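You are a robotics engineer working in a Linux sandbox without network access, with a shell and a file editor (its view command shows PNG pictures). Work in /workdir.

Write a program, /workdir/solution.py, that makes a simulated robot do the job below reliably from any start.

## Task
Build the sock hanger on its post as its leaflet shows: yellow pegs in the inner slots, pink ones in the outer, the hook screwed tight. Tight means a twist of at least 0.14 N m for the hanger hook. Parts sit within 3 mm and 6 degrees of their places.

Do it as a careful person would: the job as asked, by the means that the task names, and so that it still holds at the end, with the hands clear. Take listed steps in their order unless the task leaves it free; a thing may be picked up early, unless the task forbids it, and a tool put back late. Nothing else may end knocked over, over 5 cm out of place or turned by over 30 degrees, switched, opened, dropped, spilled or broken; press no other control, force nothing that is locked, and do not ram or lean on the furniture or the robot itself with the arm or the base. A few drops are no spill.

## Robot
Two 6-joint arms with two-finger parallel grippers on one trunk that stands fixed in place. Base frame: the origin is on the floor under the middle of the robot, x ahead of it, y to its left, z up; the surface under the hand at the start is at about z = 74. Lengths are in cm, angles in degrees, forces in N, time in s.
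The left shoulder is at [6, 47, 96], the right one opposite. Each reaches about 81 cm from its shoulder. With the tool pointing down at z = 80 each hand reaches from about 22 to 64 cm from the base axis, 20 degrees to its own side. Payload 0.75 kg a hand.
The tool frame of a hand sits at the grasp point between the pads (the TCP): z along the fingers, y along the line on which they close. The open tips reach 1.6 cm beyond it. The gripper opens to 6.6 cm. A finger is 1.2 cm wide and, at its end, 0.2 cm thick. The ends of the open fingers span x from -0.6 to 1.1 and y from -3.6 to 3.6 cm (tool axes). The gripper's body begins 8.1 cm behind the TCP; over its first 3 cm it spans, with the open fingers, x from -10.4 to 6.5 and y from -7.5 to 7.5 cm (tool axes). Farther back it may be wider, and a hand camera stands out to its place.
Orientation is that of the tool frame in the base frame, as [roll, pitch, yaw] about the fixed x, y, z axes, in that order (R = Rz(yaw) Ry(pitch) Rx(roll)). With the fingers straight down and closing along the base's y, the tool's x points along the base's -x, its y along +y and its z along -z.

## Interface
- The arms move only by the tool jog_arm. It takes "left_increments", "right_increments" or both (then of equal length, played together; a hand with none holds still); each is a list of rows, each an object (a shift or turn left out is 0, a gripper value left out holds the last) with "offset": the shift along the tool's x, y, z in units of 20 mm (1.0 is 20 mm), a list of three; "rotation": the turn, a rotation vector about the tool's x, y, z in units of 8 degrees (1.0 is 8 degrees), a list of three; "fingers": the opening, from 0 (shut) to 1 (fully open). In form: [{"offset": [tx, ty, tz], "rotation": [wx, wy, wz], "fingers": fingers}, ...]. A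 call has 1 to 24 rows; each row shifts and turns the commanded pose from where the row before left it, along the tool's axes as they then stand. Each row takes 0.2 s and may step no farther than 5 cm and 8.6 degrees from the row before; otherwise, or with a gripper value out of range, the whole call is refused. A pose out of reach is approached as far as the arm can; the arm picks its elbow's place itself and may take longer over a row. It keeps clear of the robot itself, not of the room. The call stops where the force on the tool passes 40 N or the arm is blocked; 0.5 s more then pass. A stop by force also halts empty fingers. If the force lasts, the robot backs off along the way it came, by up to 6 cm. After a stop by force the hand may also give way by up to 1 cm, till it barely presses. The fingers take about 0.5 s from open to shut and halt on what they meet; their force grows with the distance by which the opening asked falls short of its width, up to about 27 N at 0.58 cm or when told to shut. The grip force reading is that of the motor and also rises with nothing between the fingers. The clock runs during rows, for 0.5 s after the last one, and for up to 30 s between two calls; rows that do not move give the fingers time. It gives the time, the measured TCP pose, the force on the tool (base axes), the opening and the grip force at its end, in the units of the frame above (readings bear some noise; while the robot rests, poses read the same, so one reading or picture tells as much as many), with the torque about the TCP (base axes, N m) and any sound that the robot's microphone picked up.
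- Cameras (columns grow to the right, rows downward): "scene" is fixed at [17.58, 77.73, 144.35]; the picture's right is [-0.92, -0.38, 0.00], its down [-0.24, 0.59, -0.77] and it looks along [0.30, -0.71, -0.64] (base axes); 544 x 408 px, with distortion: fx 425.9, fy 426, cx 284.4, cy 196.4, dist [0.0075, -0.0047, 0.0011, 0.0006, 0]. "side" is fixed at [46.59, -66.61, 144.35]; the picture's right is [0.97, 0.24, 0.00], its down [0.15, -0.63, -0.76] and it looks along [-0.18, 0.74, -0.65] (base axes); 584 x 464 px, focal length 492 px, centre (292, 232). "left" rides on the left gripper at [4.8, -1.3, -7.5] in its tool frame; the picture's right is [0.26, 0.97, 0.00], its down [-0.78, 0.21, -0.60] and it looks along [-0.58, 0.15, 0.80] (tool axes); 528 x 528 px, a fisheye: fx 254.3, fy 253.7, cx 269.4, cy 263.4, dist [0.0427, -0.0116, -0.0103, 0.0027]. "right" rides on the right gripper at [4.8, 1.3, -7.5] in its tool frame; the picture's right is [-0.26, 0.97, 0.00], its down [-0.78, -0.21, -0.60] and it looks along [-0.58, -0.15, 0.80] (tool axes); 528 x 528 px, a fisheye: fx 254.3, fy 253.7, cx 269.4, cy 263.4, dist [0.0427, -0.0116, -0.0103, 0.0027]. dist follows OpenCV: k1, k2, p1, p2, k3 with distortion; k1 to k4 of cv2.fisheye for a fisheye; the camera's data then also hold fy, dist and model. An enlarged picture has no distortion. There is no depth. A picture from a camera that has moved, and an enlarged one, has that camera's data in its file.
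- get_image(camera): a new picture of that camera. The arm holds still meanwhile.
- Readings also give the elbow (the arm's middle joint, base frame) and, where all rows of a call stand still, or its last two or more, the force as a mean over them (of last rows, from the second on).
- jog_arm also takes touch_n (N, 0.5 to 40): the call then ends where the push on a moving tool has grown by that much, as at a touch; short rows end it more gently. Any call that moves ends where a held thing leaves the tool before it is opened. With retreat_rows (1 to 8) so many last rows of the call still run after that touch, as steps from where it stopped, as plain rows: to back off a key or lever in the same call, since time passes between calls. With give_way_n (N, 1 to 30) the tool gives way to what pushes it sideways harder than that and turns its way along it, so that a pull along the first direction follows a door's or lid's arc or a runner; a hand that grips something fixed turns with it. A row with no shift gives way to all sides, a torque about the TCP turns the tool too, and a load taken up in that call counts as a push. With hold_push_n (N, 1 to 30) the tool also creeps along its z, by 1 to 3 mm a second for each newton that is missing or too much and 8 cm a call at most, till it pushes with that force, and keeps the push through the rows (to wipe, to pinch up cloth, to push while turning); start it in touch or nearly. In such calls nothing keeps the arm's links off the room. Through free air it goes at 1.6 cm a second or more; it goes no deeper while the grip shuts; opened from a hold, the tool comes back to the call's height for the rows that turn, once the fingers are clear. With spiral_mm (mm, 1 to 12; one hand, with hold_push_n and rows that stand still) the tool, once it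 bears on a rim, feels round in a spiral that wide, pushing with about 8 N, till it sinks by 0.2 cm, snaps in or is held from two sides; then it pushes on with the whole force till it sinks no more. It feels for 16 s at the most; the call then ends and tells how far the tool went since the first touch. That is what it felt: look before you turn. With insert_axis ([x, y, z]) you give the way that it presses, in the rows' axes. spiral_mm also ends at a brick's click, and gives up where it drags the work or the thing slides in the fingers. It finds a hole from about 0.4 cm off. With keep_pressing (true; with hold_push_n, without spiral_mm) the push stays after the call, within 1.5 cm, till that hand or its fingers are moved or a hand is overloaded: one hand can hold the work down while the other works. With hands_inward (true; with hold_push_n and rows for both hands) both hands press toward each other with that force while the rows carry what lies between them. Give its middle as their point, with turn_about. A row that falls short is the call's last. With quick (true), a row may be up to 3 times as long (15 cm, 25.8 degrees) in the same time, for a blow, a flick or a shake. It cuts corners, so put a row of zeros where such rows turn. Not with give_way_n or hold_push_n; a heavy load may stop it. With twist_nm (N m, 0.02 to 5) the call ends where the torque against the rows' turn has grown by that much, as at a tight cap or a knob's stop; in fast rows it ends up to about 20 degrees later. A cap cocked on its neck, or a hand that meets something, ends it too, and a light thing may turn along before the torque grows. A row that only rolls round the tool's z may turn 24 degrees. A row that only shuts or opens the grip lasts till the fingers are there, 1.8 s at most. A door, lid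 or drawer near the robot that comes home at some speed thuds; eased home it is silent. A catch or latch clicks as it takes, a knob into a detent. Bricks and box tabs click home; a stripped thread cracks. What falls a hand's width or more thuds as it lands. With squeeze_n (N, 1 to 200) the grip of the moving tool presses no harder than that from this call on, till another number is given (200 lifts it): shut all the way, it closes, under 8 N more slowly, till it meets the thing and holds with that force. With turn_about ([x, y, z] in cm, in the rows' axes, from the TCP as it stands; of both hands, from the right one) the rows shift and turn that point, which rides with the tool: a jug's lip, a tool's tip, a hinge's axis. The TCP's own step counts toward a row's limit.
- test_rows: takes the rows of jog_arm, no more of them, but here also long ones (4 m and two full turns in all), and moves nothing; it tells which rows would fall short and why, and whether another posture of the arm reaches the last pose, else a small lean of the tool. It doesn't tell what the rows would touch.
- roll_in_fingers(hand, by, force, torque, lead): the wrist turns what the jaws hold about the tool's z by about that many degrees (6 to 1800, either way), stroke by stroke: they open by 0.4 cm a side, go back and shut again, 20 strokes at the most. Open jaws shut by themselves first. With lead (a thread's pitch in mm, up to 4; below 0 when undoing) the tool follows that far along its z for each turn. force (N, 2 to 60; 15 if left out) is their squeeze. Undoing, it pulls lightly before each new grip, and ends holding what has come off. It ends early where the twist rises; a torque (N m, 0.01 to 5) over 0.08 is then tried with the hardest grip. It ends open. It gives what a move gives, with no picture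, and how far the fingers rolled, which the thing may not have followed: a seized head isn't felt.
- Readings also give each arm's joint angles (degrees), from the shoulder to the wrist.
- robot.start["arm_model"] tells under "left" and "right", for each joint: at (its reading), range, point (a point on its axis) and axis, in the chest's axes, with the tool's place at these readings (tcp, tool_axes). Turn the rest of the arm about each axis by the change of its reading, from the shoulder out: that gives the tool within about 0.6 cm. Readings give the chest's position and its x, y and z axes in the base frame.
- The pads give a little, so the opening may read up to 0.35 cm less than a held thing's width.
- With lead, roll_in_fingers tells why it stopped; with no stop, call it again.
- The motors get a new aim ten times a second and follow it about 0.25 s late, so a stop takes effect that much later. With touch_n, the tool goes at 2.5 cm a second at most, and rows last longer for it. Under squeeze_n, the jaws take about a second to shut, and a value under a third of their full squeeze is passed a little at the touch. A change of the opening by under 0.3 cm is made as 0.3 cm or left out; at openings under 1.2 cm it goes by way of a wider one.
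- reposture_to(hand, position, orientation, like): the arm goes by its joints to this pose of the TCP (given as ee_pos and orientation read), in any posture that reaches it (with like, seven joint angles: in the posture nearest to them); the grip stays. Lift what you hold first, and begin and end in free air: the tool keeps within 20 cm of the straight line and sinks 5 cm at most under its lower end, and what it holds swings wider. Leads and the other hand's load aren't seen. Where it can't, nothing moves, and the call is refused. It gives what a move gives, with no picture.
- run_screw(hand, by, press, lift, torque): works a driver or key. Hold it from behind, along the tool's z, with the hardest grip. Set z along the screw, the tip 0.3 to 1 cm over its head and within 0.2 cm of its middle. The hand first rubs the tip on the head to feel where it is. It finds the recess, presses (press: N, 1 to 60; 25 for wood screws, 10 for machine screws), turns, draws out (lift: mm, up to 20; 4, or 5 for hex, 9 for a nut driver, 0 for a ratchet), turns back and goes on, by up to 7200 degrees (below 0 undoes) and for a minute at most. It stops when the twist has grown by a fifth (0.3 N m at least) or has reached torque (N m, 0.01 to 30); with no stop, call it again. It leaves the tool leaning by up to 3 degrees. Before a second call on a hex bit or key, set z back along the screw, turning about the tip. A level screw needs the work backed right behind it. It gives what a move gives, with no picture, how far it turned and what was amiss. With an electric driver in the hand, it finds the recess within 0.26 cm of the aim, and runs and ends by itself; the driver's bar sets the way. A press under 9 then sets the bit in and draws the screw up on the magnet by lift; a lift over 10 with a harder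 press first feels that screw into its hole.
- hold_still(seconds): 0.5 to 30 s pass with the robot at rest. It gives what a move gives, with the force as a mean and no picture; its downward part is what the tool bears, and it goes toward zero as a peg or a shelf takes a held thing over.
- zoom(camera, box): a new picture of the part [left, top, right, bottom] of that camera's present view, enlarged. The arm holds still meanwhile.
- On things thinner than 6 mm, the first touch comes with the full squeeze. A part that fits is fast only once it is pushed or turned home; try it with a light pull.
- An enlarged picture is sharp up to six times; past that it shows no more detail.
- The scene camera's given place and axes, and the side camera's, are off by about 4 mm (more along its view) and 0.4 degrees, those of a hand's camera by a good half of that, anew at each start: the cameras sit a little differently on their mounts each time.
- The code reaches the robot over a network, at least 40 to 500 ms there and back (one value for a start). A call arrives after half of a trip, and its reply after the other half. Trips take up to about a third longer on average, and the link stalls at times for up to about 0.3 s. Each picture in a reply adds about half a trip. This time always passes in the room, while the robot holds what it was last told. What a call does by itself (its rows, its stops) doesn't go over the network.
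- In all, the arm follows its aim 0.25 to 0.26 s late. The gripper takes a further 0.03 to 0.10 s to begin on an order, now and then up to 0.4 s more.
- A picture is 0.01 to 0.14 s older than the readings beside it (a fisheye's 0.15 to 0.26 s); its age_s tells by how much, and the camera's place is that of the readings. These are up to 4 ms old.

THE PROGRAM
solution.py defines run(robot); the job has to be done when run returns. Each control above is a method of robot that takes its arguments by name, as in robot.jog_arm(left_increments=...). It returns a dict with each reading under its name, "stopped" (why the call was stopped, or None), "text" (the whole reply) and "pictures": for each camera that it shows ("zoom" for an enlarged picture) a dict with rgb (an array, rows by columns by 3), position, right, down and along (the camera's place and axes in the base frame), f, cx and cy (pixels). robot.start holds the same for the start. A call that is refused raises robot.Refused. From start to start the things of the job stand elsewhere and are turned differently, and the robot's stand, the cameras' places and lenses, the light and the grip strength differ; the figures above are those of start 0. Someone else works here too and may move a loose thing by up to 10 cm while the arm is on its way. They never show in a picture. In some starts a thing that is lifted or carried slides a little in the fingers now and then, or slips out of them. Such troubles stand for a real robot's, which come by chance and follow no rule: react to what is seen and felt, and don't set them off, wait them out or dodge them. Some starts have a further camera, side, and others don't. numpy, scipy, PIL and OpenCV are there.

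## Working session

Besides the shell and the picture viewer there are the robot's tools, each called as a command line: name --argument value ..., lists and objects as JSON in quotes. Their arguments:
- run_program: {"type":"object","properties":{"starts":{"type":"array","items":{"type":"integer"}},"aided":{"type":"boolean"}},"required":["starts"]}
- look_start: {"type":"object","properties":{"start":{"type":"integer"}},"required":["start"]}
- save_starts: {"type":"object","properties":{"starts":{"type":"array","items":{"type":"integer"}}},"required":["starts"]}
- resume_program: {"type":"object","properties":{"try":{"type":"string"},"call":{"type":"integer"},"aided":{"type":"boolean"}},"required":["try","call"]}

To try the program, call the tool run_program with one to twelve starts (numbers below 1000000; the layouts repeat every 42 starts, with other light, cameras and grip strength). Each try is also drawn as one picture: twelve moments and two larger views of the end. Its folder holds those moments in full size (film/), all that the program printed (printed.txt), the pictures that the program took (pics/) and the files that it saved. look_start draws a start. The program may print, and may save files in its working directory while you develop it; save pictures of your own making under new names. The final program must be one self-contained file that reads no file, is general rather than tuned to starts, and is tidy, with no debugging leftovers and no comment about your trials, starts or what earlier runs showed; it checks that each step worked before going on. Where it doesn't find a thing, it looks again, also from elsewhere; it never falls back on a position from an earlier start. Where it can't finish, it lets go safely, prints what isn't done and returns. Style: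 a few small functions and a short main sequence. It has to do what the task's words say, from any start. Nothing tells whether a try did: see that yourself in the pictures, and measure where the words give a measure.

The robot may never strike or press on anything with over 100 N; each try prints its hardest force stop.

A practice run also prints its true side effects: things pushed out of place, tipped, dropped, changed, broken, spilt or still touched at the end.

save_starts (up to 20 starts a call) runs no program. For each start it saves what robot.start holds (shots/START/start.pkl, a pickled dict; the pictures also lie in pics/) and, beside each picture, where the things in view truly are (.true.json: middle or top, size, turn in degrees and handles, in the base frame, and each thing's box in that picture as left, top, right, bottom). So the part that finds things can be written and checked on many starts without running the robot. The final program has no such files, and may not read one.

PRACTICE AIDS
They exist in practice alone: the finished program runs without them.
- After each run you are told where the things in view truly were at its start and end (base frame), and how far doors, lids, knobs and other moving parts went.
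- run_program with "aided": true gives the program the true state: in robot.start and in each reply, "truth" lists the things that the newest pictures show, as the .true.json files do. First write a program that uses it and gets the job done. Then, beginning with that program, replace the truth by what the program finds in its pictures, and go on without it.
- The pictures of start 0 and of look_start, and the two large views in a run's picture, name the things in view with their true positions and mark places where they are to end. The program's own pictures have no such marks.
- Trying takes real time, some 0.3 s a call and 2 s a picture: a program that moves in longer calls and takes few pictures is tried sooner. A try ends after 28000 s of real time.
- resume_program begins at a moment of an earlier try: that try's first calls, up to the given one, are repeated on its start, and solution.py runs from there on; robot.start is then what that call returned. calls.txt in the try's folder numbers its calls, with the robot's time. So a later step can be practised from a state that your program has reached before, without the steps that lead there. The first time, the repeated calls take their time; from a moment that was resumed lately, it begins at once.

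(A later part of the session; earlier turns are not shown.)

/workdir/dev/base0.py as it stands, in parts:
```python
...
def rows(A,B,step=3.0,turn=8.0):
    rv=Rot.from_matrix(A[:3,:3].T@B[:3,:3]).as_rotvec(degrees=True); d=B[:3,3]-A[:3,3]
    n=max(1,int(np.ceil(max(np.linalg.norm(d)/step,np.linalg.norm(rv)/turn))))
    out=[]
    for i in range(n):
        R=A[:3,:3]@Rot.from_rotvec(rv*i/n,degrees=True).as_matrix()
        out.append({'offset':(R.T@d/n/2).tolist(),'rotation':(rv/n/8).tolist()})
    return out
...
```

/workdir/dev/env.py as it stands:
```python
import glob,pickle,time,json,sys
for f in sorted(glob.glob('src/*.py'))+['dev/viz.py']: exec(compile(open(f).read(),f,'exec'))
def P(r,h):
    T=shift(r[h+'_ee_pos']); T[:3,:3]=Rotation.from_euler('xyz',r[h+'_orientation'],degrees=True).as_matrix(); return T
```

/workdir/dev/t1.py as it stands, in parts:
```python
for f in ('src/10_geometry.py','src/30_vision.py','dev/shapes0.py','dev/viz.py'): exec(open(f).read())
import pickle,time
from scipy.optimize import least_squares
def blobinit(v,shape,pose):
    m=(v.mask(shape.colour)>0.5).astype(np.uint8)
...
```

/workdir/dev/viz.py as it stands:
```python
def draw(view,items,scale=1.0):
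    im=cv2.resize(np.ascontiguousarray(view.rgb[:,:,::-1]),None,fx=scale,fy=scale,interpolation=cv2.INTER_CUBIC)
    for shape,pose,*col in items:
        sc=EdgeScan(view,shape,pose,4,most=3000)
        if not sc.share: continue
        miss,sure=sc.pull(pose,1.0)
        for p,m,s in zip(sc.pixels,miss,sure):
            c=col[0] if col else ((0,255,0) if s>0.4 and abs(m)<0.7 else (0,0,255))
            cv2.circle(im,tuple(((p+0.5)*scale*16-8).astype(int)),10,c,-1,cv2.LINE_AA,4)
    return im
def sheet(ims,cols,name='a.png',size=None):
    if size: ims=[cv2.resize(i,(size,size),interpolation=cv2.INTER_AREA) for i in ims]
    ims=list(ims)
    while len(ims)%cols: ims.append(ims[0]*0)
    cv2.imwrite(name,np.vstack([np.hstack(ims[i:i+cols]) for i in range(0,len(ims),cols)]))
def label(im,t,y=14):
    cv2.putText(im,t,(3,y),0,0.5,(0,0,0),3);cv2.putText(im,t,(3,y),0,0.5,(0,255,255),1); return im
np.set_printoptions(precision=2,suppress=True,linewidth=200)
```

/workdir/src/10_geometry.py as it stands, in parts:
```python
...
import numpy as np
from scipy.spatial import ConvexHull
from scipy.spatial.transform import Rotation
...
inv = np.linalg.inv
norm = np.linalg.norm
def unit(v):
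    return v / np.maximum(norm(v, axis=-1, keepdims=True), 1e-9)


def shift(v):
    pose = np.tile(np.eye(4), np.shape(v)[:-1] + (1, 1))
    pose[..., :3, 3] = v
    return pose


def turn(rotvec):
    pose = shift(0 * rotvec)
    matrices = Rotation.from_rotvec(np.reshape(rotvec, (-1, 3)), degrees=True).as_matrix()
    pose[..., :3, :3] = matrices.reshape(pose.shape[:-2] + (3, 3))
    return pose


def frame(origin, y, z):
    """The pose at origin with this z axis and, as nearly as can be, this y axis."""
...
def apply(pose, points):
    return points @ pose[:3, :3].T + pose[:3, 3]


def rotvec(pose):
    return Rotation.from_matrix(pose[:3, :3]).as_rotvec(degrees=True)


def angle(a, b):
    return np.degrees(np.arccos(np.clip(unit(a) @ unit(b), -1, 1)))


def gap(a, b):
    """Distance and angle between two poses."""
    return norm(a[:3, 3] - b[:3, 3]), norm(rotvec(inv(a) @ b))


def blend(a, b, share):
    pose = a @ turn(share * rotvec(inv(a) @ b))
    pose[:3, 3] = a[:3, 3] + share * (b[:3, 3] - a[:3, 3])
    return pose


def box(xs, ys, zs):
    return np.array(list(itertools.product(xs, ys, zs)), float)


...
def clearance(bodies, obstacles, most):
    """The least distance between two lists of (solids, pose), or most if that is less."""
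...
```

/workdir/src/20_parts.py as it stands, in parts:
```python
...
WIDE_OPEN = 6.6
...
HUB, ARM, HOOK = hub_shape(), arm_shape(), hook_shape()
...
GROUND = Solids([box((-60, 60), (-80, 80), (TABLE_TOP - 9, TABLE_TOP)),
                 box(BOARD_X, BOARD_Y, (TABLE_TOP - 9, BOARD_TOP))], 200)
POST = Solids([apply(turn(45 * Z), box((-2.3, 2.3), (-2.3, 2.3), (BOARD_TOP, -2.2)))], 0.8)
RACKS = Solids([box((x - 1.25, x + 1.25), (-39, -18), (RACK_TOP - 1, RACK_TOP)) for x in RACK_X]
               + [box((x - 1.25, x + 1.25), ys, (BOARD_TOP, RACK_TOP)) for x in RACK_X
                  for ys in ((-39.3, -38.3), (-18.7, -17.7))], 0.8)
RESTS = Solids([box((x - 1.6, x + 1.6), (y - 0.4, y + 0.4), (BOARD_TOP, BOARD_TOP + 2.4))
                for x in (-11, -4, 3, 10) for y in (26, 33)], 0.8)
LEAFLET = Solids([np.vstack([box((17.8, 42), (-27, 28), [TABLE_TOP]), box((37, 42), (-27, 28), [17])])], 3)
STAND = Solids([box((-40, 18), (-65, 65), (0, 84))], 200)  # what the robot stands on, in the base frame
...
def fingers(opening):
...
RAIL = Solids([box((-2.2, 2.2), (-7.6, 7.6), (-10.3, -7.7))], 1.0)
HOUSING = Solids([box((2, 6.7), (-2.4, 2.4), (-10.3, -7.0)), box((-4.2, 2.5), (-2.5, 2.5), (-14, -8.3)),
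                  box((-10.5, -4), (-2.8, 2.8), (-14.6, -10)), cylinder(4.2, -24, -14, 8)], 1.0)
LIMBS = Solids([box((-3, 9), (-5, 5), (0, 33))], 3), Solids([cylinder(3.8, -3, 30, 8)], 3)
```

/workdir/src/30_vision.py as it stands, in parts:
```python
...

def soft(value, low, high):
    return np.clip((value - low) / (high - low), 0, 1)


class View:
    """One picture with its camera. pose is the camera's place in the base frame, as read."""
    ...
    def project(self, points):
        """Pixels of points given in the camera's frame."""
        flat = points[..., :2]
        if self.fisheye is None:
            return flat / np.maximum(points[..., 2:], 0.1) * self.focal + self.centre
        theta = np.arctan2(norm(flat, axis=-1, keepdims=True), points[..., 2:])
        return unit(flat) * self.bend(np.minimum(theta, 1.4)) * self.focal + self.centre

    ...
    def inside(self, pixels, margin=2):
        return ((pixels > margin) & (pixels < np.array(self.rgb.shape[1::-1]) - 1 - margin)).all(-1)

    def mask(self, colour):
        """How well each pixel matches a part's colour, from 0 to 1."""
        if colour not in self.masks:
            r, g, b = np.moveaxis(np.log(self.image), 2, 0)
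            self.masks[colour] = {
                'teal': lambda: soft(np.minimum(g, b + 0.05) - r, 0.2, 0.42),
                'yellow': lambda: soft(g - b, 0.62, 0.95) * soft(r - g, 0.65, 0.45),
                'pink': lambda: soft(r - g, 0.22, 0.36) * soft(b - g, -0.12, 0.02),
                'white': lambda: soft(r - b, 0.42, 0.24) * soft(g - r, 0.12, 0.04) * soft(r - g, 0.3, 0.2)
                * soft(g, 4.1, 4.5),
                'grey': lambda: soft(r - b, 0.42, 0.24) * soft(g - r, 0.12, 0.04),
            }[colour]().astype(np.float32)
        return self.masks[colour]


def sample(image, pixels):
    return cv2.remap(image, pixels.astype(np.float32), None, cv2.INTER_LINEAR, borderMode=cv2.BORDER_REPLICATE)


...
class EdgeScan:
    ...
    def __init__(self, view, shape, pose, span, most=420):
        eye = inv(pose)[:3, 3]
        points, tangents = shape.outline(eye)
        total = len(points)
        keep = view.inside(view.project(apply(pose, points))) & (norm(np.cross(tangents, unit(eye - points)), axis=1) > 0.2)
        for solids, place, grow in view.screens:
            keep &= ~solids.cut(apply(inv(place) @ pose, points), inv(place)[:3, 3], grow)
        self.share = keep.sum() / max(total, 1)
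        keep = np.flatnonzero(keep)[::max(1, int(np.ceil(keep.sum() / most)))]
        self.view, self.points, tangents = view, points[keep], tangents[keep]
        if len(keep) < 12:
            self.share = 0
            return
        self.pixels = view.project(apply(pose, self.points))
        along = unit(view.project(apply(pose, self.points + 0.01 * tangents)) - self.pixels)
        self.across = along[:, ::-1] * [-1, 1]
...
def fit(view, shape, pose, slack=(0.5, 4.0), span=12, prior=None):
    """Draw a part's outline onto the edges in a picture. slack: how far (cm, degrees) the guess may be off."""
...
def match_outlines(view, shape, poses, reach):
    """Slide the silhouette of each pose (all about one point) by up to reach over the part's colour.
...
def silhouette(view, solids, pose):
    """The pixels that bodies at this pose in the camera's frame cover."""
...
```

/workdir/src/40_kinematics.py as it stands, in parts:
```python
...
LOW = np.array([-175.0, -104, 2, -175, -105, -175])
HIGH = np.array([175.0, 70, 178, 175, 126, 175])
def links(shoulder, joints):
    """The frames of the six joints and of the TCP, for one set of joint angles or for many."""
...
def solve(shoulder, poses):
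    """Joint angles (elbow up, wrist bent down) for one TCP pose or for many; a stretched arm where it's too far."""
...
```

```bash
cd /workdir && cat >> src/40_kinematics.py <<'E'


def strain(joints):
    """0 for an easy posture; it grows toward limits, a stretched elbow or a straight wrist, and is endless there."""
    spare = np.minimum(joints - np.maximum(LOW + 5, [-90, -90, 30, -180, 13, -180]), HIGH - 5 - joints)
    return np.where(spare.min(-1) > 0, (soft(spare, np.array([10, 8, 22, 25, 15, 25]), 0) ** 2).sum(-1), np.inf)
E
cat > src/50_hand.py <<'E'
# ---------------------------------------------------------------- a hand with its camera

SAG = np.array([0, -0.3, -0.15, 0, -0.05, 0])  # how far a joint's aim lies from where it rests, on average
FRICTION = np.array([0.12, 0.75, 0.4, 0.2, 0.25, 0.2])  # and how much farther ahead while it moves


class Trouble(Exception):
    """A step didn't work out."""


class Part:
    def __init__(self, shape, pose):
        self.shape, self.pose = shape, pose


def read_pose(reply, name):
    pose = shift(reply[name + '_ee_pos'])
    pose[:3, :3] = Rotation.from_euler('xyz', reply[name + '_orientation'], degrees=True).as_matrix()
    return pose


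def row_between(a, b):
    step = inv(a) @ b
    return {'offset': (step[:3, 3] / 2).tolist(), 'rotation': (rotvec(step) / 8).tolist()}


class Hand:
    """joints and pose are the readings put right by offsets; target is where the joints were last sent.

    held is the part in the fingers and grip its pose in the tool frame."""

    def __init__(self, robot, name):
        self.robot, self.name = robot, name
        self.shoulder = np.add(robot.start['chest position'], robot.start['arm_model'][name]['point'][1])
        self.home = np.array([-20.0 * np.sign(self.shoulder[1]), -18, 100, 0, 95, 0])
        self.lens = View(robot.start['pictures'][name])
        self.mount = self.given_mount = inv(read_pose(robot.start, name)) @ self.lens.pose
        self.offsets, self.bias = np.zeros(6), np.zeros(6)
        self.held = self.grip = None
        self.update(robot.start)
        self.restart()

    def update(self, reply):
        self.reply, self.opening = reply, reply[self.name + '_grip_width']
        self.reading = solve(self.shoulder, read_pose(reply, self.name))
        self.joints = self.reading + self.offsets
        self.pose = self.pose_at(self.joints)
        if self.held:
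            self.held.pose = self.pose @ self.grip

    def restart(self):
        """Go on from where the arm stands, as the robot does after a stop."""
        self.aim, self.target, self.way = self.reading, self.joints, np.zeros(6)

    def pose_at(self, joints):
        return links(self.shoulder, joints)[-1]

    def joints_for(self, poses):
        return solve(self.shoulder, poses)

    def jog(self, rows, **options):
        """Play rows; gives why the robot stopped, if it did."""
        for first in range(0, len(rows), 24):
            self.update(self.robot.jog_arm(**{self.name + '_increments': rows[first:first + 24]}, **options))
            if self.reply['stopped']:
                self.restart()
                return self.reply['stopped']

    def follow(self, path, pace=3.5, still=2, **options):
        """Go through these joint angles, pace cm a row at most, aiming ahead of sag and friction."""
        poses = [self.pose_at(self.aim)]
        for joints in path:
            self.way = np.clip(self.way + (joints - self.target) / 0.2, -1, 1)
            aim = joints - self.offsets + SAG + FRICTION * self.way + self.bias
            for count in itertools.count(1):
                steps = self.pose_at(np.linspace(self.aim, aim, count + 1))
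                if all(far <= pace and turned < 8.3 for far, turned in map(gap, steps, steps[1:])):
                    break
            poses += list(steps[1:])
            self.aim, self.target = aim, joints
        stopped = self.jog(list(map(row_between, poses, poses[1:])) + [{}] * still, **options)
        if stopped and not options:
            raise Trouble(f'the {self.name} hand was stopped: {stopped}')
        return stopped

    def line_to(self, pose, step=1.0, **options):
        start = self.pose_at(self.target)
        far, turned = gap(start, pose)
        count = 1 + int(max(far / step, turned / 7))
        path = self.joints_for(np.array([blend(start, pose, (k + 1) / count) for k in range(count)]))
        if not ((path > LOW) & (path < HIGH)).all() or abs(np.diff([self.target, *path], axis=0)).max() > 40:
            raise Trouble(f"the {self.name} hand can't go straight there")
        return self.follow(path, **options)

    def settle(self, within, tries=3):
        """In free air: correct the aim till the tool is this near to its target."""
        for _ in range(tries):
            if gap(self.pose, self.pose_at(self.target))[0] < within:
                break
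            self.bias = np.clip(self.bias + 0.8 * (self.target - self.joints), -2, 2)
            self.follow([self.target])

    def set_fingers(self, opening, **options):
        self.jog([{'fingers': min(opening / WIDE_OPEN, 1.0)}], **options)

    def bodies(self, joints=None, opening=None):
        """The gripper and the arm's links, as (solids, pose)."""
        frames = links(self.shoulder, self.joints if joints is None else joints)
        return gripper(frames[-1], self.opening if opening is None else opening) + list(zip(LIMBS, frames[1:4:2]))

    def look(self, points=None):
        """A picture, enlarged around these points of the base frame if any are given."""
        if points is None:
            view = View(self.robot.get_image(camera=self.name)['pictures'][self.name])
        else:
            size = np.array(self.lens.rgb.shape[1::-1])
            pixels = np.clip(self.lens.project(apply(inv(self.pose @ self.mount), points)), 0, size)
            half = np.clip(np.ptp(pixels, axis=0).max() / 2, size[0] / 12, size[0] / 3)
            middle = np.clip((pixels.min(0) + pixels.max(0)) / 2, half, size - half)
            corners = [int(v) for v in (*(middle - half), *(middle + half))]
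            view = View(self.robot.zoom(camera=self.name, box=corners)['pictures']['zoom'])
        view.reading = self.joints_for(view.pose @ inv(self.given_mount))
        view.pose = self.pose_at(view.reading + self.offsets) @ self.mount
        return view
E
cat >> src/20_parts.py <<'E'


def gripper(pose, opening):
    return [(fingers(round(opening, 1)), pose), (RAIL, pose), (HOUSING, pose)]
E
cat > src/60_scene.py <<'E'
# ---------------------------------------------------------------- what stands where, and ways around it


class Scene:
    def __init__(self, robot):
        self.hands = [Hand(robot, name) for name in ('left', 'right')]
        self.hub = Part(HUB, shift([45, 0, 84.0]) @ turn(-45 * Z))  # only to steer by till the hub is found
        self.parts = []
        self.random = np.random.default_rng(0)

    @property
    def board(self):
        return self.hub.pose @ turn(45 * Z)

    def other(self, hand):
        return self.hands[hand is self.hands[0]]

    def things(self, but=()):
        """All that isn't the robot's or in its hands, as (solids, pose)."""
        but = [*but, *(hand.held for hand in self.hands)]
        return ([(solids, self.board) for solids in (GROUND, POST, RACKS, RESTS, LEAFLET)] + [(STAND, np.eye(4))]
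                + [(part.shape, part.pose) for part in [self.hub] + self.parts if part not in but])

    def obstacles(self, hand):
        other = self.other(hand)
        return self.things() + other.bodies() + ([(other.held.shape, other.held.pose)] if other.held else [])

    def room(self, hand, joints, most, obstacles=None):
        """The clearance of a hand, with what it holds, in this posture."""
        load = [(hand.held.shape, hand.pose_at(joints) @ hand.grip)] if hand.held else []
        return clearance(load + hand.bodies(joints), obstacles or self.obstacles(hand), most)

    def is_free(self, hand, path, margin):
        """Whether a path keeps the margin; toward ends that lie nearer to something, less will do."""
        obstacles = self.obstacles(hand)
        steps = np.vstack([np.linspace(a, b, 2 + int((abs(b - a) @ [1, 1, 0.8, 0.4, 0.4, 0.2]) / 1.5))
                           for a, b in zip(path, path[1:])])
        ends = [self.room(hand, joints, margin, obstacles) for joints in (path[0], path[-1])]
        run = 0.25 * np.arange(len(steps))
        needs = np.minimum(margin, np.minimum(ends[0] + run, ends[1] + run[::-1]) - 0.4)
        return all(self.room(hand, steps[k], margin, obstacles) >= needs[k]
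                   for k in self.random.permutation(len(steps)) if needs[k] > 0)

    def route(self, hand, goal):
        start, up = hand.target, np.array([0, -1.0, 0, 0, 0, 0])
        detours = [[]] + [[start + a * up, goal + a * up] for a in (5, 10, 16, 24)] + [[hand.home]]
        for _ in range(25):
            via = (start + goal) / 2 + 15 * up + self.random.normal(0, [10, 10, 12, 25, 20, 30])
            detours.append([start + 6 * up, np.clip(via, [-90, -60, 35, -165, 20, -165], HIGH - 10), goal + 6 * up])
        for margin in (2.0, 1.0):
            for detour in detours:
                if self.is_free(hand, [start, *detour, goal], margin):
                    return [*detour, goal]

    def travel(self, hand, goal):
        path = self.route(hand, goal)
        if path is None:
            self.park(self.other(hand))
            path = self.route(hand, goal)
        if path is None:
            raise Trouble(f'the {hand.name} hand finds no free way')
        hand.bias *= 0.5
        hand.follow(path, pace=2.5 if hand.held else 4.0)

    def park(self, hand):
        path = abs(hand.target - hand.home).max() > 3 and self.route(hand, hand.home)
        if path:
            hand.follow(path, still=0)
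E
cat > src/70_finding.py <<'E'
# ---------------------------------------------------------------- finding and measuring things

SIGHT = unit(np.array([-0.3, 0, 1]))  # where a hand camera sees past its fingers, in tool axes
GOOD = 0.5  # the least match of a fit that is believed


def ball(point, radius):
    return point + radius * np.vstack([np.eye(3), -np.eye(3)])


def viewpoints(scene, hand, point, distance):
    """Free postures in which a hand's camera sees a point from above, the best first."""
    outward = point - hand.shoulder
    heading = np.degrees(np.arctan2(outward[1], outward[0]))
    yaw, tilt, roll = box(range(-60, 61, 20), range(-10, 61, 10), range(-90, 91, 30)).T[..., None]
    poses = shift(point) @ turn((heading + yaw) * Z) @ turn((180 - tilt) * Y) @ turn(roll * Z)
    poses = poses @ shift(-hand.mount[:3, 3] - distance * SIGHT)
    joints = hand.joints_for(poses)
    costs = strain(joints) + 6 * (1 + (poses[:, :3, :3] @ SIGHT)[:, 2]) + (abs(yaw + roll) + abs(yaw))[:, 0] / 200
    things = scene.things()
    return (joints[k] for k in np.argsort(costs) if costs[k] < 4 and scene.room(hand, joints[k], 3, things) >= 3)


def screen(scene, hand, view, but):
    """Tell a view what may hide the part that is looked for."""
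    other = scene.other(hand)
    bodies = [(fingers(round(hand.opening, 1)), view.pose @ inv(hand.mount)), (RAIL, view.pose @ inv(hand.mount))]
    bodies += gripper(other.pose, other.opening)[:2]
    bodies += [(part.shape, part.pose) for part in [scene.hub] + scene.parts if part is not but]
    bodies += [(POST, scene.board), (RACKS, scene.board)]
    view.screens = [(solids, inv(view.pose) @ pose, 0.06 if solids is bodies[0][0] else 0.0) for solids, pose in bodies
                    if view.sees(apply(inv(view.pose) @ pose, solids.rim))]


def blobs(view, colour, height, area):
    """Where a colour shows on the level at this height, within area (x range, y range); the largest patches first."""
    x, y = np.meshgrid(*[np.arange(*span, 0.25) for span in area])
    points = apply(inv(view.pose), np.dstack([x, y, np.full_like(x, height)]))
    pixels = view.project(points)
    shown = sample(view.mask(colour) * (1 - view.hidden()), pixels) * view.inside(pixels) * (points[..., 2] > 1)
    _, _, stats, middles = cv2.connectedComponentsWithStats((cv2.blur(shown, (3, 3)) > 0.5).astype(np.uint8))
    found = sorted(zip(stats[1:, 4] / 16, middles[1:]), key=lambda f: -f[0])
    return [(size, np.array([x[0, 0] + middle[0] / 4, y[0, 0] + middle[1] / 4, height])) for size, middle in found]


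def search(view, shape, guesses, reach):
    """The best fit, in the camera's frame, from lists of like guesses in the base frame."""
    starts = [found for poses in guesses for found in match_outlines(view, shape, inv(view.pose) @ poses, reach)[:2]]
    starts.sort(key=lambda found: -found[0])
    return max((fit(view, shape, pose, (1.5, 10), 32) for _, pose in starts[:14]), key=lambda found: found.match)


def see_hub(hand, view, guess, reach):
    view.screens = [(fingers(round(hand.opening, 1)), inv(hand.mount), 0.3)]
    return search(view, HUB, [np.array([guess @ turn(yaw * Z)]) for yaw in (0, -18, 18, -36, 36)], reach)


def find_hub(scene):
    for hand, y in itertools.product(scene.hands, (0, 15, -15)):
        scene.travel(hand, next(viewpoints(scene, hand, np.array([45, y, 84.0]), 30)))
        for size, middle in blobs(hand.look(), 'teal', 83.5, ((25, 68), (-35, 35)))[:3]:
            view = hand.look(ball(middle, 7))
            found = see_hub(hand, view, shift(middle) @ turn(-45 * Z), 3)
            pose = view.pose @ found.pose
            if found.match > GOOD and angle(pose[:3, 2], Z) < 12 and abs(pose[2, 3] - 84) < 4:
                scene.hub.pose = level(pose)
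                return
        scene.park(hand)
    raise Trouble('the hub is not to be seen')


def level(pose):
    """The hub's pose set upright, with the socket on its x axis pointing ahead and to the right."""
    return shift(pose[:3, 3]) @ turn((np.degrees(np.arctan2(pose[1, 0], pose[0, 0])) % 90 - 90) * Z)


def hub_sightings(scene, hand):
    """Look at the hub from unlike postures, and at the fingers: they show where the camera sits on the hand."""
    postures = np.array(list(itertools.islice(viewpoints(scene, hand, scene.hub.pose[:3, 3], 21), 120)))
    chosen = [postures[0]]
    while len(chosen) < 6:
        apart = norm((postures[:, None] - chosen) * [1, 1, 1, 1, 1, 0.4], axis=2).min(1)
        chosen.append(postures[apart.argmax()])
    sightings, mounts, open_fingers = [], [], fingers(round(hand.opening, 1))
    for joints in chosen[:1] + sorted(chosen[1:], key=lambda joints: joints[5]):
        scene.travel(hand, joints)
        tips = apply(hand.pose, box([-1.2, 1.8], [-4.6, 4.6], [1.6]))
        view = hand.look(np.vstack([tips, ball(scene.hub.pose[:3, 3], 6.5)]))
        found = fit(view, open_fingers, inv(hand.given_mount), (0.4, 0.1), 48)
        if found.match > GOOD:
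            mounts.append(inv(found.pose)[:3, 3])
        found = see_hub(hand, view, scene.hub.pose, 4)
        if found.match > GOOD and found.share > 0.6 and gap(view.pose @ found.pose, scene.hub.pose)[1] < 20:
            sightings.append((view.reading, found.pose))
    if len(sightings) < 3 or not mounts:
        raise Trouble(f"the {hand.name} camera doesn't make out the hub or its fingers")
    hand.mount = shift(np.median(mounts, axis=0) - hand.given_mount[:3, 3]) @ hand.given_mount
    scene.park(hand)
    return sightings


def calibrate(scene):
    """Find the joint offsets with which both hands see the hub in one place."""
    sightings = [hub_sightings(scene, hand) for hand in scene.hands]

    def hub_at(values):
        return shift(values[12:15]) @ scene.hub.pose @ turn(values[15] * Z)

    def misses(values):
        found = [values[:12] / np.tile([0.8, 0.8, 1.0, 3, 3, 3], 2)]
        for hand, seen, offsets in zip(scene.hands, sightings, values[:12].reshape(2, 6)):
            for reading, pose in seen:
                miss = inv(hub_at(values)) @ hand.pose_at(reading + offsets) @ hand.mount @ pose
                found += [miss[:3, 3] / 0.15, rotvec(miss) / 0.6]
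        return np.concatenate(found)

    values = least_squares(misses, np.zeros(16), loss='soft_l1').x
    scene.hub.pose = hub_at(values)
    for hand, offsets in zip(scene.hands, values[:12].reshape(2, 6)):
        hand.target, hand.offsets = hand.target + offsets - hand.offsets, offsets
        hand.update(hand.reply)
E
python - <<'E'
s=open('src/10_geometry.py').read()
s=s.replace("from scipy.spatial import ConvexHull","from scipy.optimize import least_squares\nfrom scipy.spatial import ConvexHull")
s=s.replace('''def shift(v):''','''def soft(value, low, high):
    return np.clip((value - low) / (high - low), 0, 1)


def shift(v):''')
open('src/10_geometry.py','w').write(s)
s=open('src/30_vision.py').read()
s=s.replace('''def soft(value, low, high):
    return np.clip((value - low) / (high - low), 0, 1)


''','')
s=s.replace('''    def mask(self, colour):''','''    def sees(self, points):
        return (self.inside(self.project(points)) & (points[:, 2] > 0)).any()

    def hidden(self):
        """The pixels that the screens cover."""
        covered = np.zeros(self.rgb.shape[:2], np.uint8)
        for solids, place, _ in self.screens:
            covered |= silhouette(self, solids, place)
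        return covered

    def mask(self, colour):''')
s=s.replace('''    for solids, place, grow in view.screens:
        known &= sample(silhouette(view, solids, place), pixels) == 0
''','''    known &= sample(view.hidden(), pixels) == 0
''')
open('src/30_vision.py','w').write(s)
E
cat > build.py <<'E'
import glob,sys
src='\n\n'.join(open(f).read() for f in sorted(glob.glob('src/*.py')))
extra=''.join('\n\n'+open('dev/'+f+'.py').read() for f in sys.argv[1:])
open('solution.py','w').write(src+extra); compile(src+extra,'solution.py','exec')
E
cat > dev/hooks.py <<'E'
import pickle,time,traceback
np.set_printoptions(precision=2,suppress=True,linewidth=250)
LOG=open('log.txt','w'); DUMP=[]; TRUTH=[None]; NOW=[0.0]
def say(*a): print('%6.1f'%NOW[0],*a,file=LOG,flush=True)
def pp(T): return '%s %s'%(T[:3,3],rotvec(T).round(1))
_jog=Hand.jog
def jog(self,rows,**o):
    r=_jog(self,rows,**o); NOW[0]=self.reply['t']; T=self.pose_at(self.target)
    say(self.name[0],len(rows),o or '','q',self.joints.round(),'p',self.pose[:3,3],'err',self.pose[:3,3]-T[:3,3],'lag',self.aim-self.reading,'F',self.reply[self.name+'_ft_force'],self.reply[self.name+'_moment'],'w',self.opening,r or '')
    if o or r: say('   TEXT',[l for l in self.reply['text'].split('\n') if not any(k in l for k in('_ee_pos','_orientation','_ft_force','_moment','_grip_','_joint angles','_elbow','chest ')) and not l.startswith('t:')])
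    return r
Hand.jog=jog
class Tap:
    def __init__(s,robot): s.__dict__.update(r=robot,n=0,pics=0,start=robot.start,Refused=robot.Refused); TRUTH[0]=robot.start.get('truth')
    def __getattr__(s,k):
        f=getattr(s.r,k)
        def g(**a):
            r=f(**a); s.n+=1
            if r.get('pictures'): s.pics+=1; TRUTH[0]=r.get('truth'); s.last=list(r['pictures'].values())[0]
            return r
        return g
_look=Hand.look
def look(self,points=None):
    v=_look(self,points); v.id=len(DUMP); v.hand=self.name
    DUMP.append(dict(hand=self.name,pic={k:x for k,x in self.robot.last.items() if k!='rgb'},jpg=cv2.imencode('.png',v.rgb)[1],pose=v.pose,mount=self.mount,opening=self.opening,truth=TRUTH[0],call=self.robot.n,t=NOW[0],fits=[]))
    say('LOOK',v.id,self.name,'call',self.robot.n); return v
Hand.look=look
def dump(): pickle.dump(DUMP,open('views.pkl','wb'))
def truth(name): return [t for t in TRUTH[0] or [] if name in t['name']]
E
cat > dev/x7.py <<'E'
def run(robot):
    robot=Tap(robot); scene=Scene(robot); t0=time.process_time()
    try:
        for hand in scene.hands[::-1]: scene.park(hand)
        find_hub(scene); say('hub',pp(scene.hub.pose),time.process_time()-t0)
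        calibrate(scene); say('hub',pp(scene.hub.pose),time.process_time()-t0)
        for h in scene.hands: say(h.name,h.offsets,(h.mount-h.given_mount)[:3,3])
        for hand,spots in zip(scene.hands,([(0,8),(-5,34),(8,34)],[(-8,-25),(4,-28)])):
            for x,y in spots:
                pt=apply(scene.board,np.array([x,y,-8.]))
                scene.travel(hand,next(viewpoints(scene,hand,pt,32))); hand.look(); DUMP[-1]['hub']=scene.hub.pose
                for t in truth('hanger arm' if hand.name=='left' else 'hook'):
                    if norm(np.array(t['centre'])-pt)<17: hand.look(ball(np.array(t['centre']),9)); DUMP[-1]['hub']=scene.hub.pose; DUMP[-1]['of']=t
            scene.park(hand)
    except Exception: say(traceback.format_exc()); print('EXC')
    finally: dump()
E
python build.py hooks x7
```

```text
(no output)
```

run_program --starts '[0,8]' --aided true

```text
start 0: the program ran to its end; ended at 77 s after 50 calls; force stops 0; side effects: none; picture: runs/012_start0/film.png
truly, at the start (base frame, cm): hanger arm middle [53.8, 14.0, 75.5], turned -101.0 degrees; hanger arm middle [42.1, 14.5, 75.5], turned 168.0 degrees; hanger arm middle [47.4, 27.7, 75.8], turned 146.0 degrees; hanger arm middle [29.2, 35.4, 76.8], turned -90.0 degrees; yellow peg middle [47.7, -15.0, 79.0], turned -90.0 degrees; yellow peg middle [47.7, -25.0, 79.0], turned -90.0 degrees; yellow peg middle [39.7, -30.0, 79.0], turned -90.0 degrees; yellow peg middle [39.7, -20.0, 79.0], turned -90.0 degrees; pink peg middle [47.7, -20.0, 79.0], turned -90.0 degrees; pink peg middle [47.7, -30.0, 79.0], turned -90.0 degrees; pink peg middle [39.7, -15.0, 79.0], turned -90.0 degrees; pink peg middle [39.7, -25.0, 79.0], turned -90.0 degrees; hanger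 hook middle [30.7, -19.0, 80.0], turned -90.0 degrees; hanger hub middle [40.2, 6.0, 83.4], turned -45.0 degrees; sock hanger board middle [40.7, 6.0, 77.8], turned -90.0 degrees
truly, at the end (base frame, cm): hanger arm middle [53.8, 14.0, 75.5], turned -101.0 degrees; hanger arm middle [42.1, 14.5, 75.5], turned 168.0 degrees; hanger arm middle [47.4, 27.7, 75.8], turned 146.0 degrees; hanger arm middle [29.2, 35.4, 76.8], turned -90.0 degrees; yellow peg middle [47.7, -15.0, 79.0], turned -90.0 degrees; yellow peg middle [47.7, -25.0, 79.0], turned -90.0 degrees; yellow peg middle [39.7, -30.0, 79.0], turned -90.0 degrees; yellow peg middle [39.7, -20.0, 79.0], turned -90.0 degrees; pink peg middle [47.7, -20.0, 79.0], turned -90.0 degrees; pink peg middle [47.7, -30.0, 79.0], turned -90.0 degrees; pink peg middle [39.7, -15.0, 79.0], turned -90.0 degrees; pink peg middle [39.7, -25.0, 79.0], turned -90.0 degrees; hanger hook middle [30.7, -19.0, 80.0], turned -90.0 degrees; hanger hub middle [40.2, 6.0, 83.4], turned -45.0 degrees

start 8: the program ran to its end; ended at 102 s after 54 calls; force stops 0; side effects: none; picture: runs/012_start8/film.png
truly, at the start (base frame, cm): hanger arm middle [54.6, 35.4, 75.3], turned -118.0 degrees; hanger arm middle [55.2, 25.3, 76.0], turned -173.0 degrees; hanger arm middle [49.2, 8.3, 75.5], turned -31.0 degrees; hanger arm middle [64.6, 9.7, 75.5], turned 40.0 degrees; yellow peg middle [62.7, -25.0, 79.0], turned -90.0 degrees; yellow peg middle [62.7, -35.0, 79.0], turned -90.0 degrees; yellow peg middle [54.7, -40.0, 79.0], turned -90.0 degrees; yellow peg middle [54.7, -30.0, 79.0], turned -90.0 degrees; pink peg middle [62.7, -30.0, 79.0], turned -90.0 degrees; pink peg middle [62.7, -40.0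, 79.0], turned -90.0 degrees; pink peg middle [54.7, -25.0, 79.0], turned -90.0 degrees; pink peg middle [54.7, -35.0, 79.0], turned -90.0 degrees; hanger hook middle [39.6, -28.0, 77.5], turned -97.0 degrees; hanger hub middle [55.2, -4.0, 83.4], turned -45.0 degrees; sock hanger board middle [55.7, -4.0, 77.8], turned -90.0 degrees
truly, at the end (base frame, cm): hanger arm middle [54.6, 35.4, 75.3], turned -118.0 degrees; hanger arm middle [55.2, 25.3, 76.0], turned -173.0 degrees; hanger arm middle [49.2, 8.3, 75.5], turned -31.0 degrees; hanger arm middle [64.6, 9.7, 75.5], turned 40.0 degrees; yellow peg middle [62.7, -25.0, 79.0], turned -90.0 degrees; yellow peg middle [62.7, -35.0, 79.0], turned -90.0 degrees; yellow peg middle [54.7, -40.0, 79.0], turned -90.0 degrees; yellow peg middle [54.7, -30.0, 79.0], turned -90.0 degrees; pink peg middle [62.7, -30.0, 79.0], turned -90.0 degrees; pink peg middle [62.7, -40.0, 79.0], turned -90.0 degrees; pink peg middle [54.7, -25.0, 79.0], turned -90.0 degrees; pink peg middle [54.7, -35.0, 79.0], turned -90.0 degrees; hanger hook middle [39.6, -28.0, 77.5], turned -97.0 degrees
```

```bash
cd /workdir; cut -c1-250 runs/012_start8/log.txt | grep -v LOOK; grep -v ' q \|LOOK' runs/012_start0/log.txt; cat > dev/show.py <<'E'
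exec(open('dev/env.py').read())
def load(d):
    v=View({**d['pic'],'rgb':cv2.imdecode(d['jpg'],1)}); v.pose=d['pose']; return v
if __name__=='__main__':
    D=pickle.load(open(sys.argv[1]+'/views.pkl','rb')); ids=eval(sys.argv[2]) if len(sys.argv)>2 else range(len(D))
    ims=[]
    for i in ids:
        v=load(D[i]); im=draw(v,[(eval(s),p) for s,p,*_ in D[i]['fits']]); label(im,'%d %s t%.0f '%(i,D[i]['hand'],D[i]['t'])+' '.join('%.2f/%.2f'%f[2:4] for f in D[i]['fits'])); ims.append(im)
    cols=int(sys.argv[3]) if len(sys.argv)>3 else 6
    sheet(ims,cols,size=min(528,1920//cols))
E
python dev/show.py runs/012_start8
```

```text
   2.1 r 6  q [ 20. -19. 100.   0.  95.  -0.] p [ 31.32 -37.77 111.02] err [-0.22 -0.08  0.43] lag [-0.04 -0.21  0.32 -0.18  0.09 -0.03] F [2.6, 0.9, 1.4] [0.01, -0.11, 0.03] w 6.6 
   5.0 l 11  q [-19. -19. 101.  -1.  94.   1.] p [ 31.33  37.96 110.73] err [-0.21  0.25  0.14] lag [-0.79  0.02 -0.45  0.72  0.22 -0.65] F [2.2, -1.6, 1.2] [0.03, 0.1, 0.02] w 6.6 
   8.0 l 12  q [-49.  32.  48.  -1.  90.   2.] p [ 41.11   6.1  104.21] err [-0.03 -0.45 -0.04] lag [ 0.09 -0.08  0.21  0.14 -0.14  0.03] F [-3.0, 4.4, -2.4] [-0.1, -0.03, 0.0] w 6.6 
   8.0 hub [55.59 -3.91 84.26] [  0.    0.  -43.2] 0.40301565400000006
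  12.1 l 14  q [-47.  40.  56.   1.  54. -92.] p [49.42  0.39 94.44] err [-0.11 -0.08 -0.15] lag [ 0.22  0.3   0.3   0.26 -0.4   0.09] F [0.5, -1.0, 2.0] [0.07, 0.07, -0.01] w 6.6 
  17.4 l 21  q [-65.  43.  72.  70.  52.  -9.] p [45.33 -1.77 91.42] err [-0.11 -0.18 -0.2 ] lag [ 0.    0.16  0.5   0.41 -0.2  -0.05] F [0.7, -1.1, 0.4] [0.05, 0.02, 0.14] w 6.6 
  22.8 l 22  q [-35.  32.  97. -99.  27.  27.] p [49.6   6.07 89.29] err [-0.07 -0.02 -0.23] lag [ 0.18 -1.25  0.21 -0.18 -0.3   0.39] F [3.6, -3.7, -2.7] [-0.03, -0.04, -0.13] w 6.6 
  28.5 l 23  q [-44.  30.  86.  -6.  14.  97.] p [50.35  3.27 93.12] err [ 0.05 -0.09 -0.18] lag [-0.18 -1.38 -0.36  1.43 -0.19 -0.98] F [2.0, -1.0, -1.8] [0.05, 0.1, -0.04] w 6.6 
  30.9 l 7  q [-31.  57.  30. -34.  71. 119.] p [56.95  4.15 94.11] err [ 0.23  0.15 -0.08] lag [-0.18  0.17 -0.3   0.17  0.25  0.27] F [-7.5, 4.6, -0.7] [-0.02, -0.09, 0.07] w 6.6 
  38.0 l 26  q [-60.  34.  93.  93.  29. 158.] p [44.41 -0.35 89.43] err [-0.22 -0.3  -0.09] lag [ 0.19 -1.28  0.53  0.47 -0.23 -0.08] F [3.0, -4.8, -1.9] [0.01, -0.01, 0.13] w 6.6 
  47.1 l 37  q [-19. -19. 100.  -1.  95.   1.] p [ 31.45  37.87 110.75] err [-0.09  0.16  0.16] lag [-0.7  -0.38 -0.05  0.57  0.52 -1.15] F [2.6, -2.1, 1.8] [0.0, -0.13, 0.0] w 6.6 
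  50.6 r 14  q [42. 39. 52. -1. 68. 92.] p [50.88 -6.33 95.67] err [0.17 0.21 0.01] lag [ 0.02 -0.21  0.63  0.   -0.73 -0.1 ] F [-1.2, -0.5, 1.1] [-0.11, 0.04, -0.01] w 6.6 
  58.4 r 30  q [  29.   25.   94.   59.   29. -167.] p [ 52.37 -12.22  93.15] err [ 0.02  0.03 -0.09] lag [-0.08 -1.25  0.46  0.31 -0.56 -0.49] F [5.0, 2.8, -0.9] [-0.05, 0.05, 0.1] w 6.6 
  63.9 r 22  q [  57.   27.  107. -104.   31. -144.] p [44.57 -6.95 89.53] err [ 0.13 -0.07  0.01] lag [0.28 0.42 0.27 0.06 0.2  0.02] F [0.5, 0.2, 2.2] [-0.01, 0.1, 0.08] w 6.6 
  70.8 r 26  q [  29.   46.   43.   24.   73. -116.] p [ 56.29 -10.1   95.27] err [ 0.01 -0.08 -0.07] lag [-0.04  0.29 -0.33  0.23 -0.12  0.08] F [-7.3, -3.3, -1.2] [0.02, -0.11, -0.05] w 6.6 
  74.2 r 12  q [ 39.  23.  92.   3.  26. -35.] p [ 50.19 -10.57  93.55] err [-0.1   0.1  -0.03] lag [ 0.02 -1.14  0.47 -0.44 -0.75  0.51] F [3.8, 4.2, 0.1] [-0.1, 0.09, 0.01] w 6.6 
  78.5 r 16  q [ 54.  24. 100. -68.  27. 148.] p [45.47 -7.31 91.06] err [ 0.01 -0.01 -0.02] lag [ 0.07  0.37  0.37 -0.41 -0.06  0.34] F [0.9, 0.2, 1.5] [0.07, 0.06, 0.04] w 6.6 
  83.2 r 18  q [ 20. -19. 100.   0.  95.  -0.] p [ 31.57 -37.73 110.96] err [ 0.03 -0.04  0.37] lag [ 0.22 -0.4  -0.38 -0.13  0.65  0.11] F [2.0, 0.7, -0.9] [0.03, -0.1, -0.01] w 6.6 
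  83.2 hub [54.84 -4.23 84.54] [  0.    0.  -45.2] 4.5560345
  83.2 left [-0.51 -0.06  0.05  0.52 -0.09  1.54] [ 0.3  -0.07 -0.3 ]
  83.2 right [-1.05 -0.23  0.34  1.85  2.03 -2.93] [-0.56  0.15  0.38]
  86.7 l 12  q [-40.  40.  45.  -1.  85.   1.] p [49.53  9.85 98.14] err [-0.16 -0.21 -0.2 ] lag [-0.13  0.47 -0.97  0.6   0.11 -0.2 ] F [-5.7, 3.7, -1.5] [0.06, 0.06, 0.01] w 6.6 
  89.5 l 8  q [-20.  31.  58.  -0. 101.   1.] p [50.31 31.17 99.34] err [-0.03  0.15 -0.44] lag [-0.3  -0.99 -0.71  0.84  0.9  -0.07] F [6.5, -1.9, 0.8] [-0.04, -0.06, 0.04] w 6.6 
  91.7 l 5  q [-15.  26.  70.  -1.  75.   2.] p [55.67 33.26 97.86] err [ 0.03 -0.04 -0.47] lag [-0.23 -1.67  0.39  0.82 -0.42 -0.14] F [6.9, -1.4, 1.2] [0.05, 0.1, -0.02] w 6.6 
  94.8 l 9  q [-19. -19. 100.  -1.  95.   0.] p [ 31.36  37.77 110.83] err [-0.18  0.06  0.24] lag [-0.71 -0.35  0.07  0.88  0.31 -0.33] F [3.3, -1.1, 0.9] [-0.02, -0.13, -0.01] w 6.6 
  97.0 r 8  q [22. 23. 70. -0. 98. -1.] p [ 46.39 -30.62 100.4 ] err [-0.15  0.11 -0.11] lag [-0.01  0.5  -0.87 -0.38  0.26 -0.13] F [-4.9, -2.1, -1.3] [0.08, -0.08, 0.01] w 6.6 
  99.0 r 5  q [14. 29. 59.  0. 92. -1.] p [ 54.43 -34.94  99.92] err [ 0.11 -0.08 -0.09] lag [ 0.08  0.07 -0.08 -0.11 -0.57  0.06] F [-5.2, -0.8, -1.6] [-0.06, 0.09, 0.0] w 6.6 
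 101.7 r 9  q [ 20. -18. 100.   0.  95.  -0.] p [ 31.53 -37.66 111.  ] err [-0.01  0.03  0.41] lag [ 0.37 -0.7   0.71 -0.37  0.09  0.33] F [2.0, 0.5, 1.9] [0.09, -0.1, 0.01] w 6.6 
   8.1 hub [39.87  4.63 84.55] [  0.    0.  -42.1] 0.420313622
  59.0 hub [39.64  6.01 84.53] [  0.    0.  -44.4] 4.364360836
  59.0 left [-0.08 -0.38  0.33  0.76  1.28  2.5 ] [ 0.1   0.08 -0.04]
  59.0 right [ 1.59  0.18 -0.02 -3.29  0.33 -1.6 ] [-0.02  0.02 -0.07]
```

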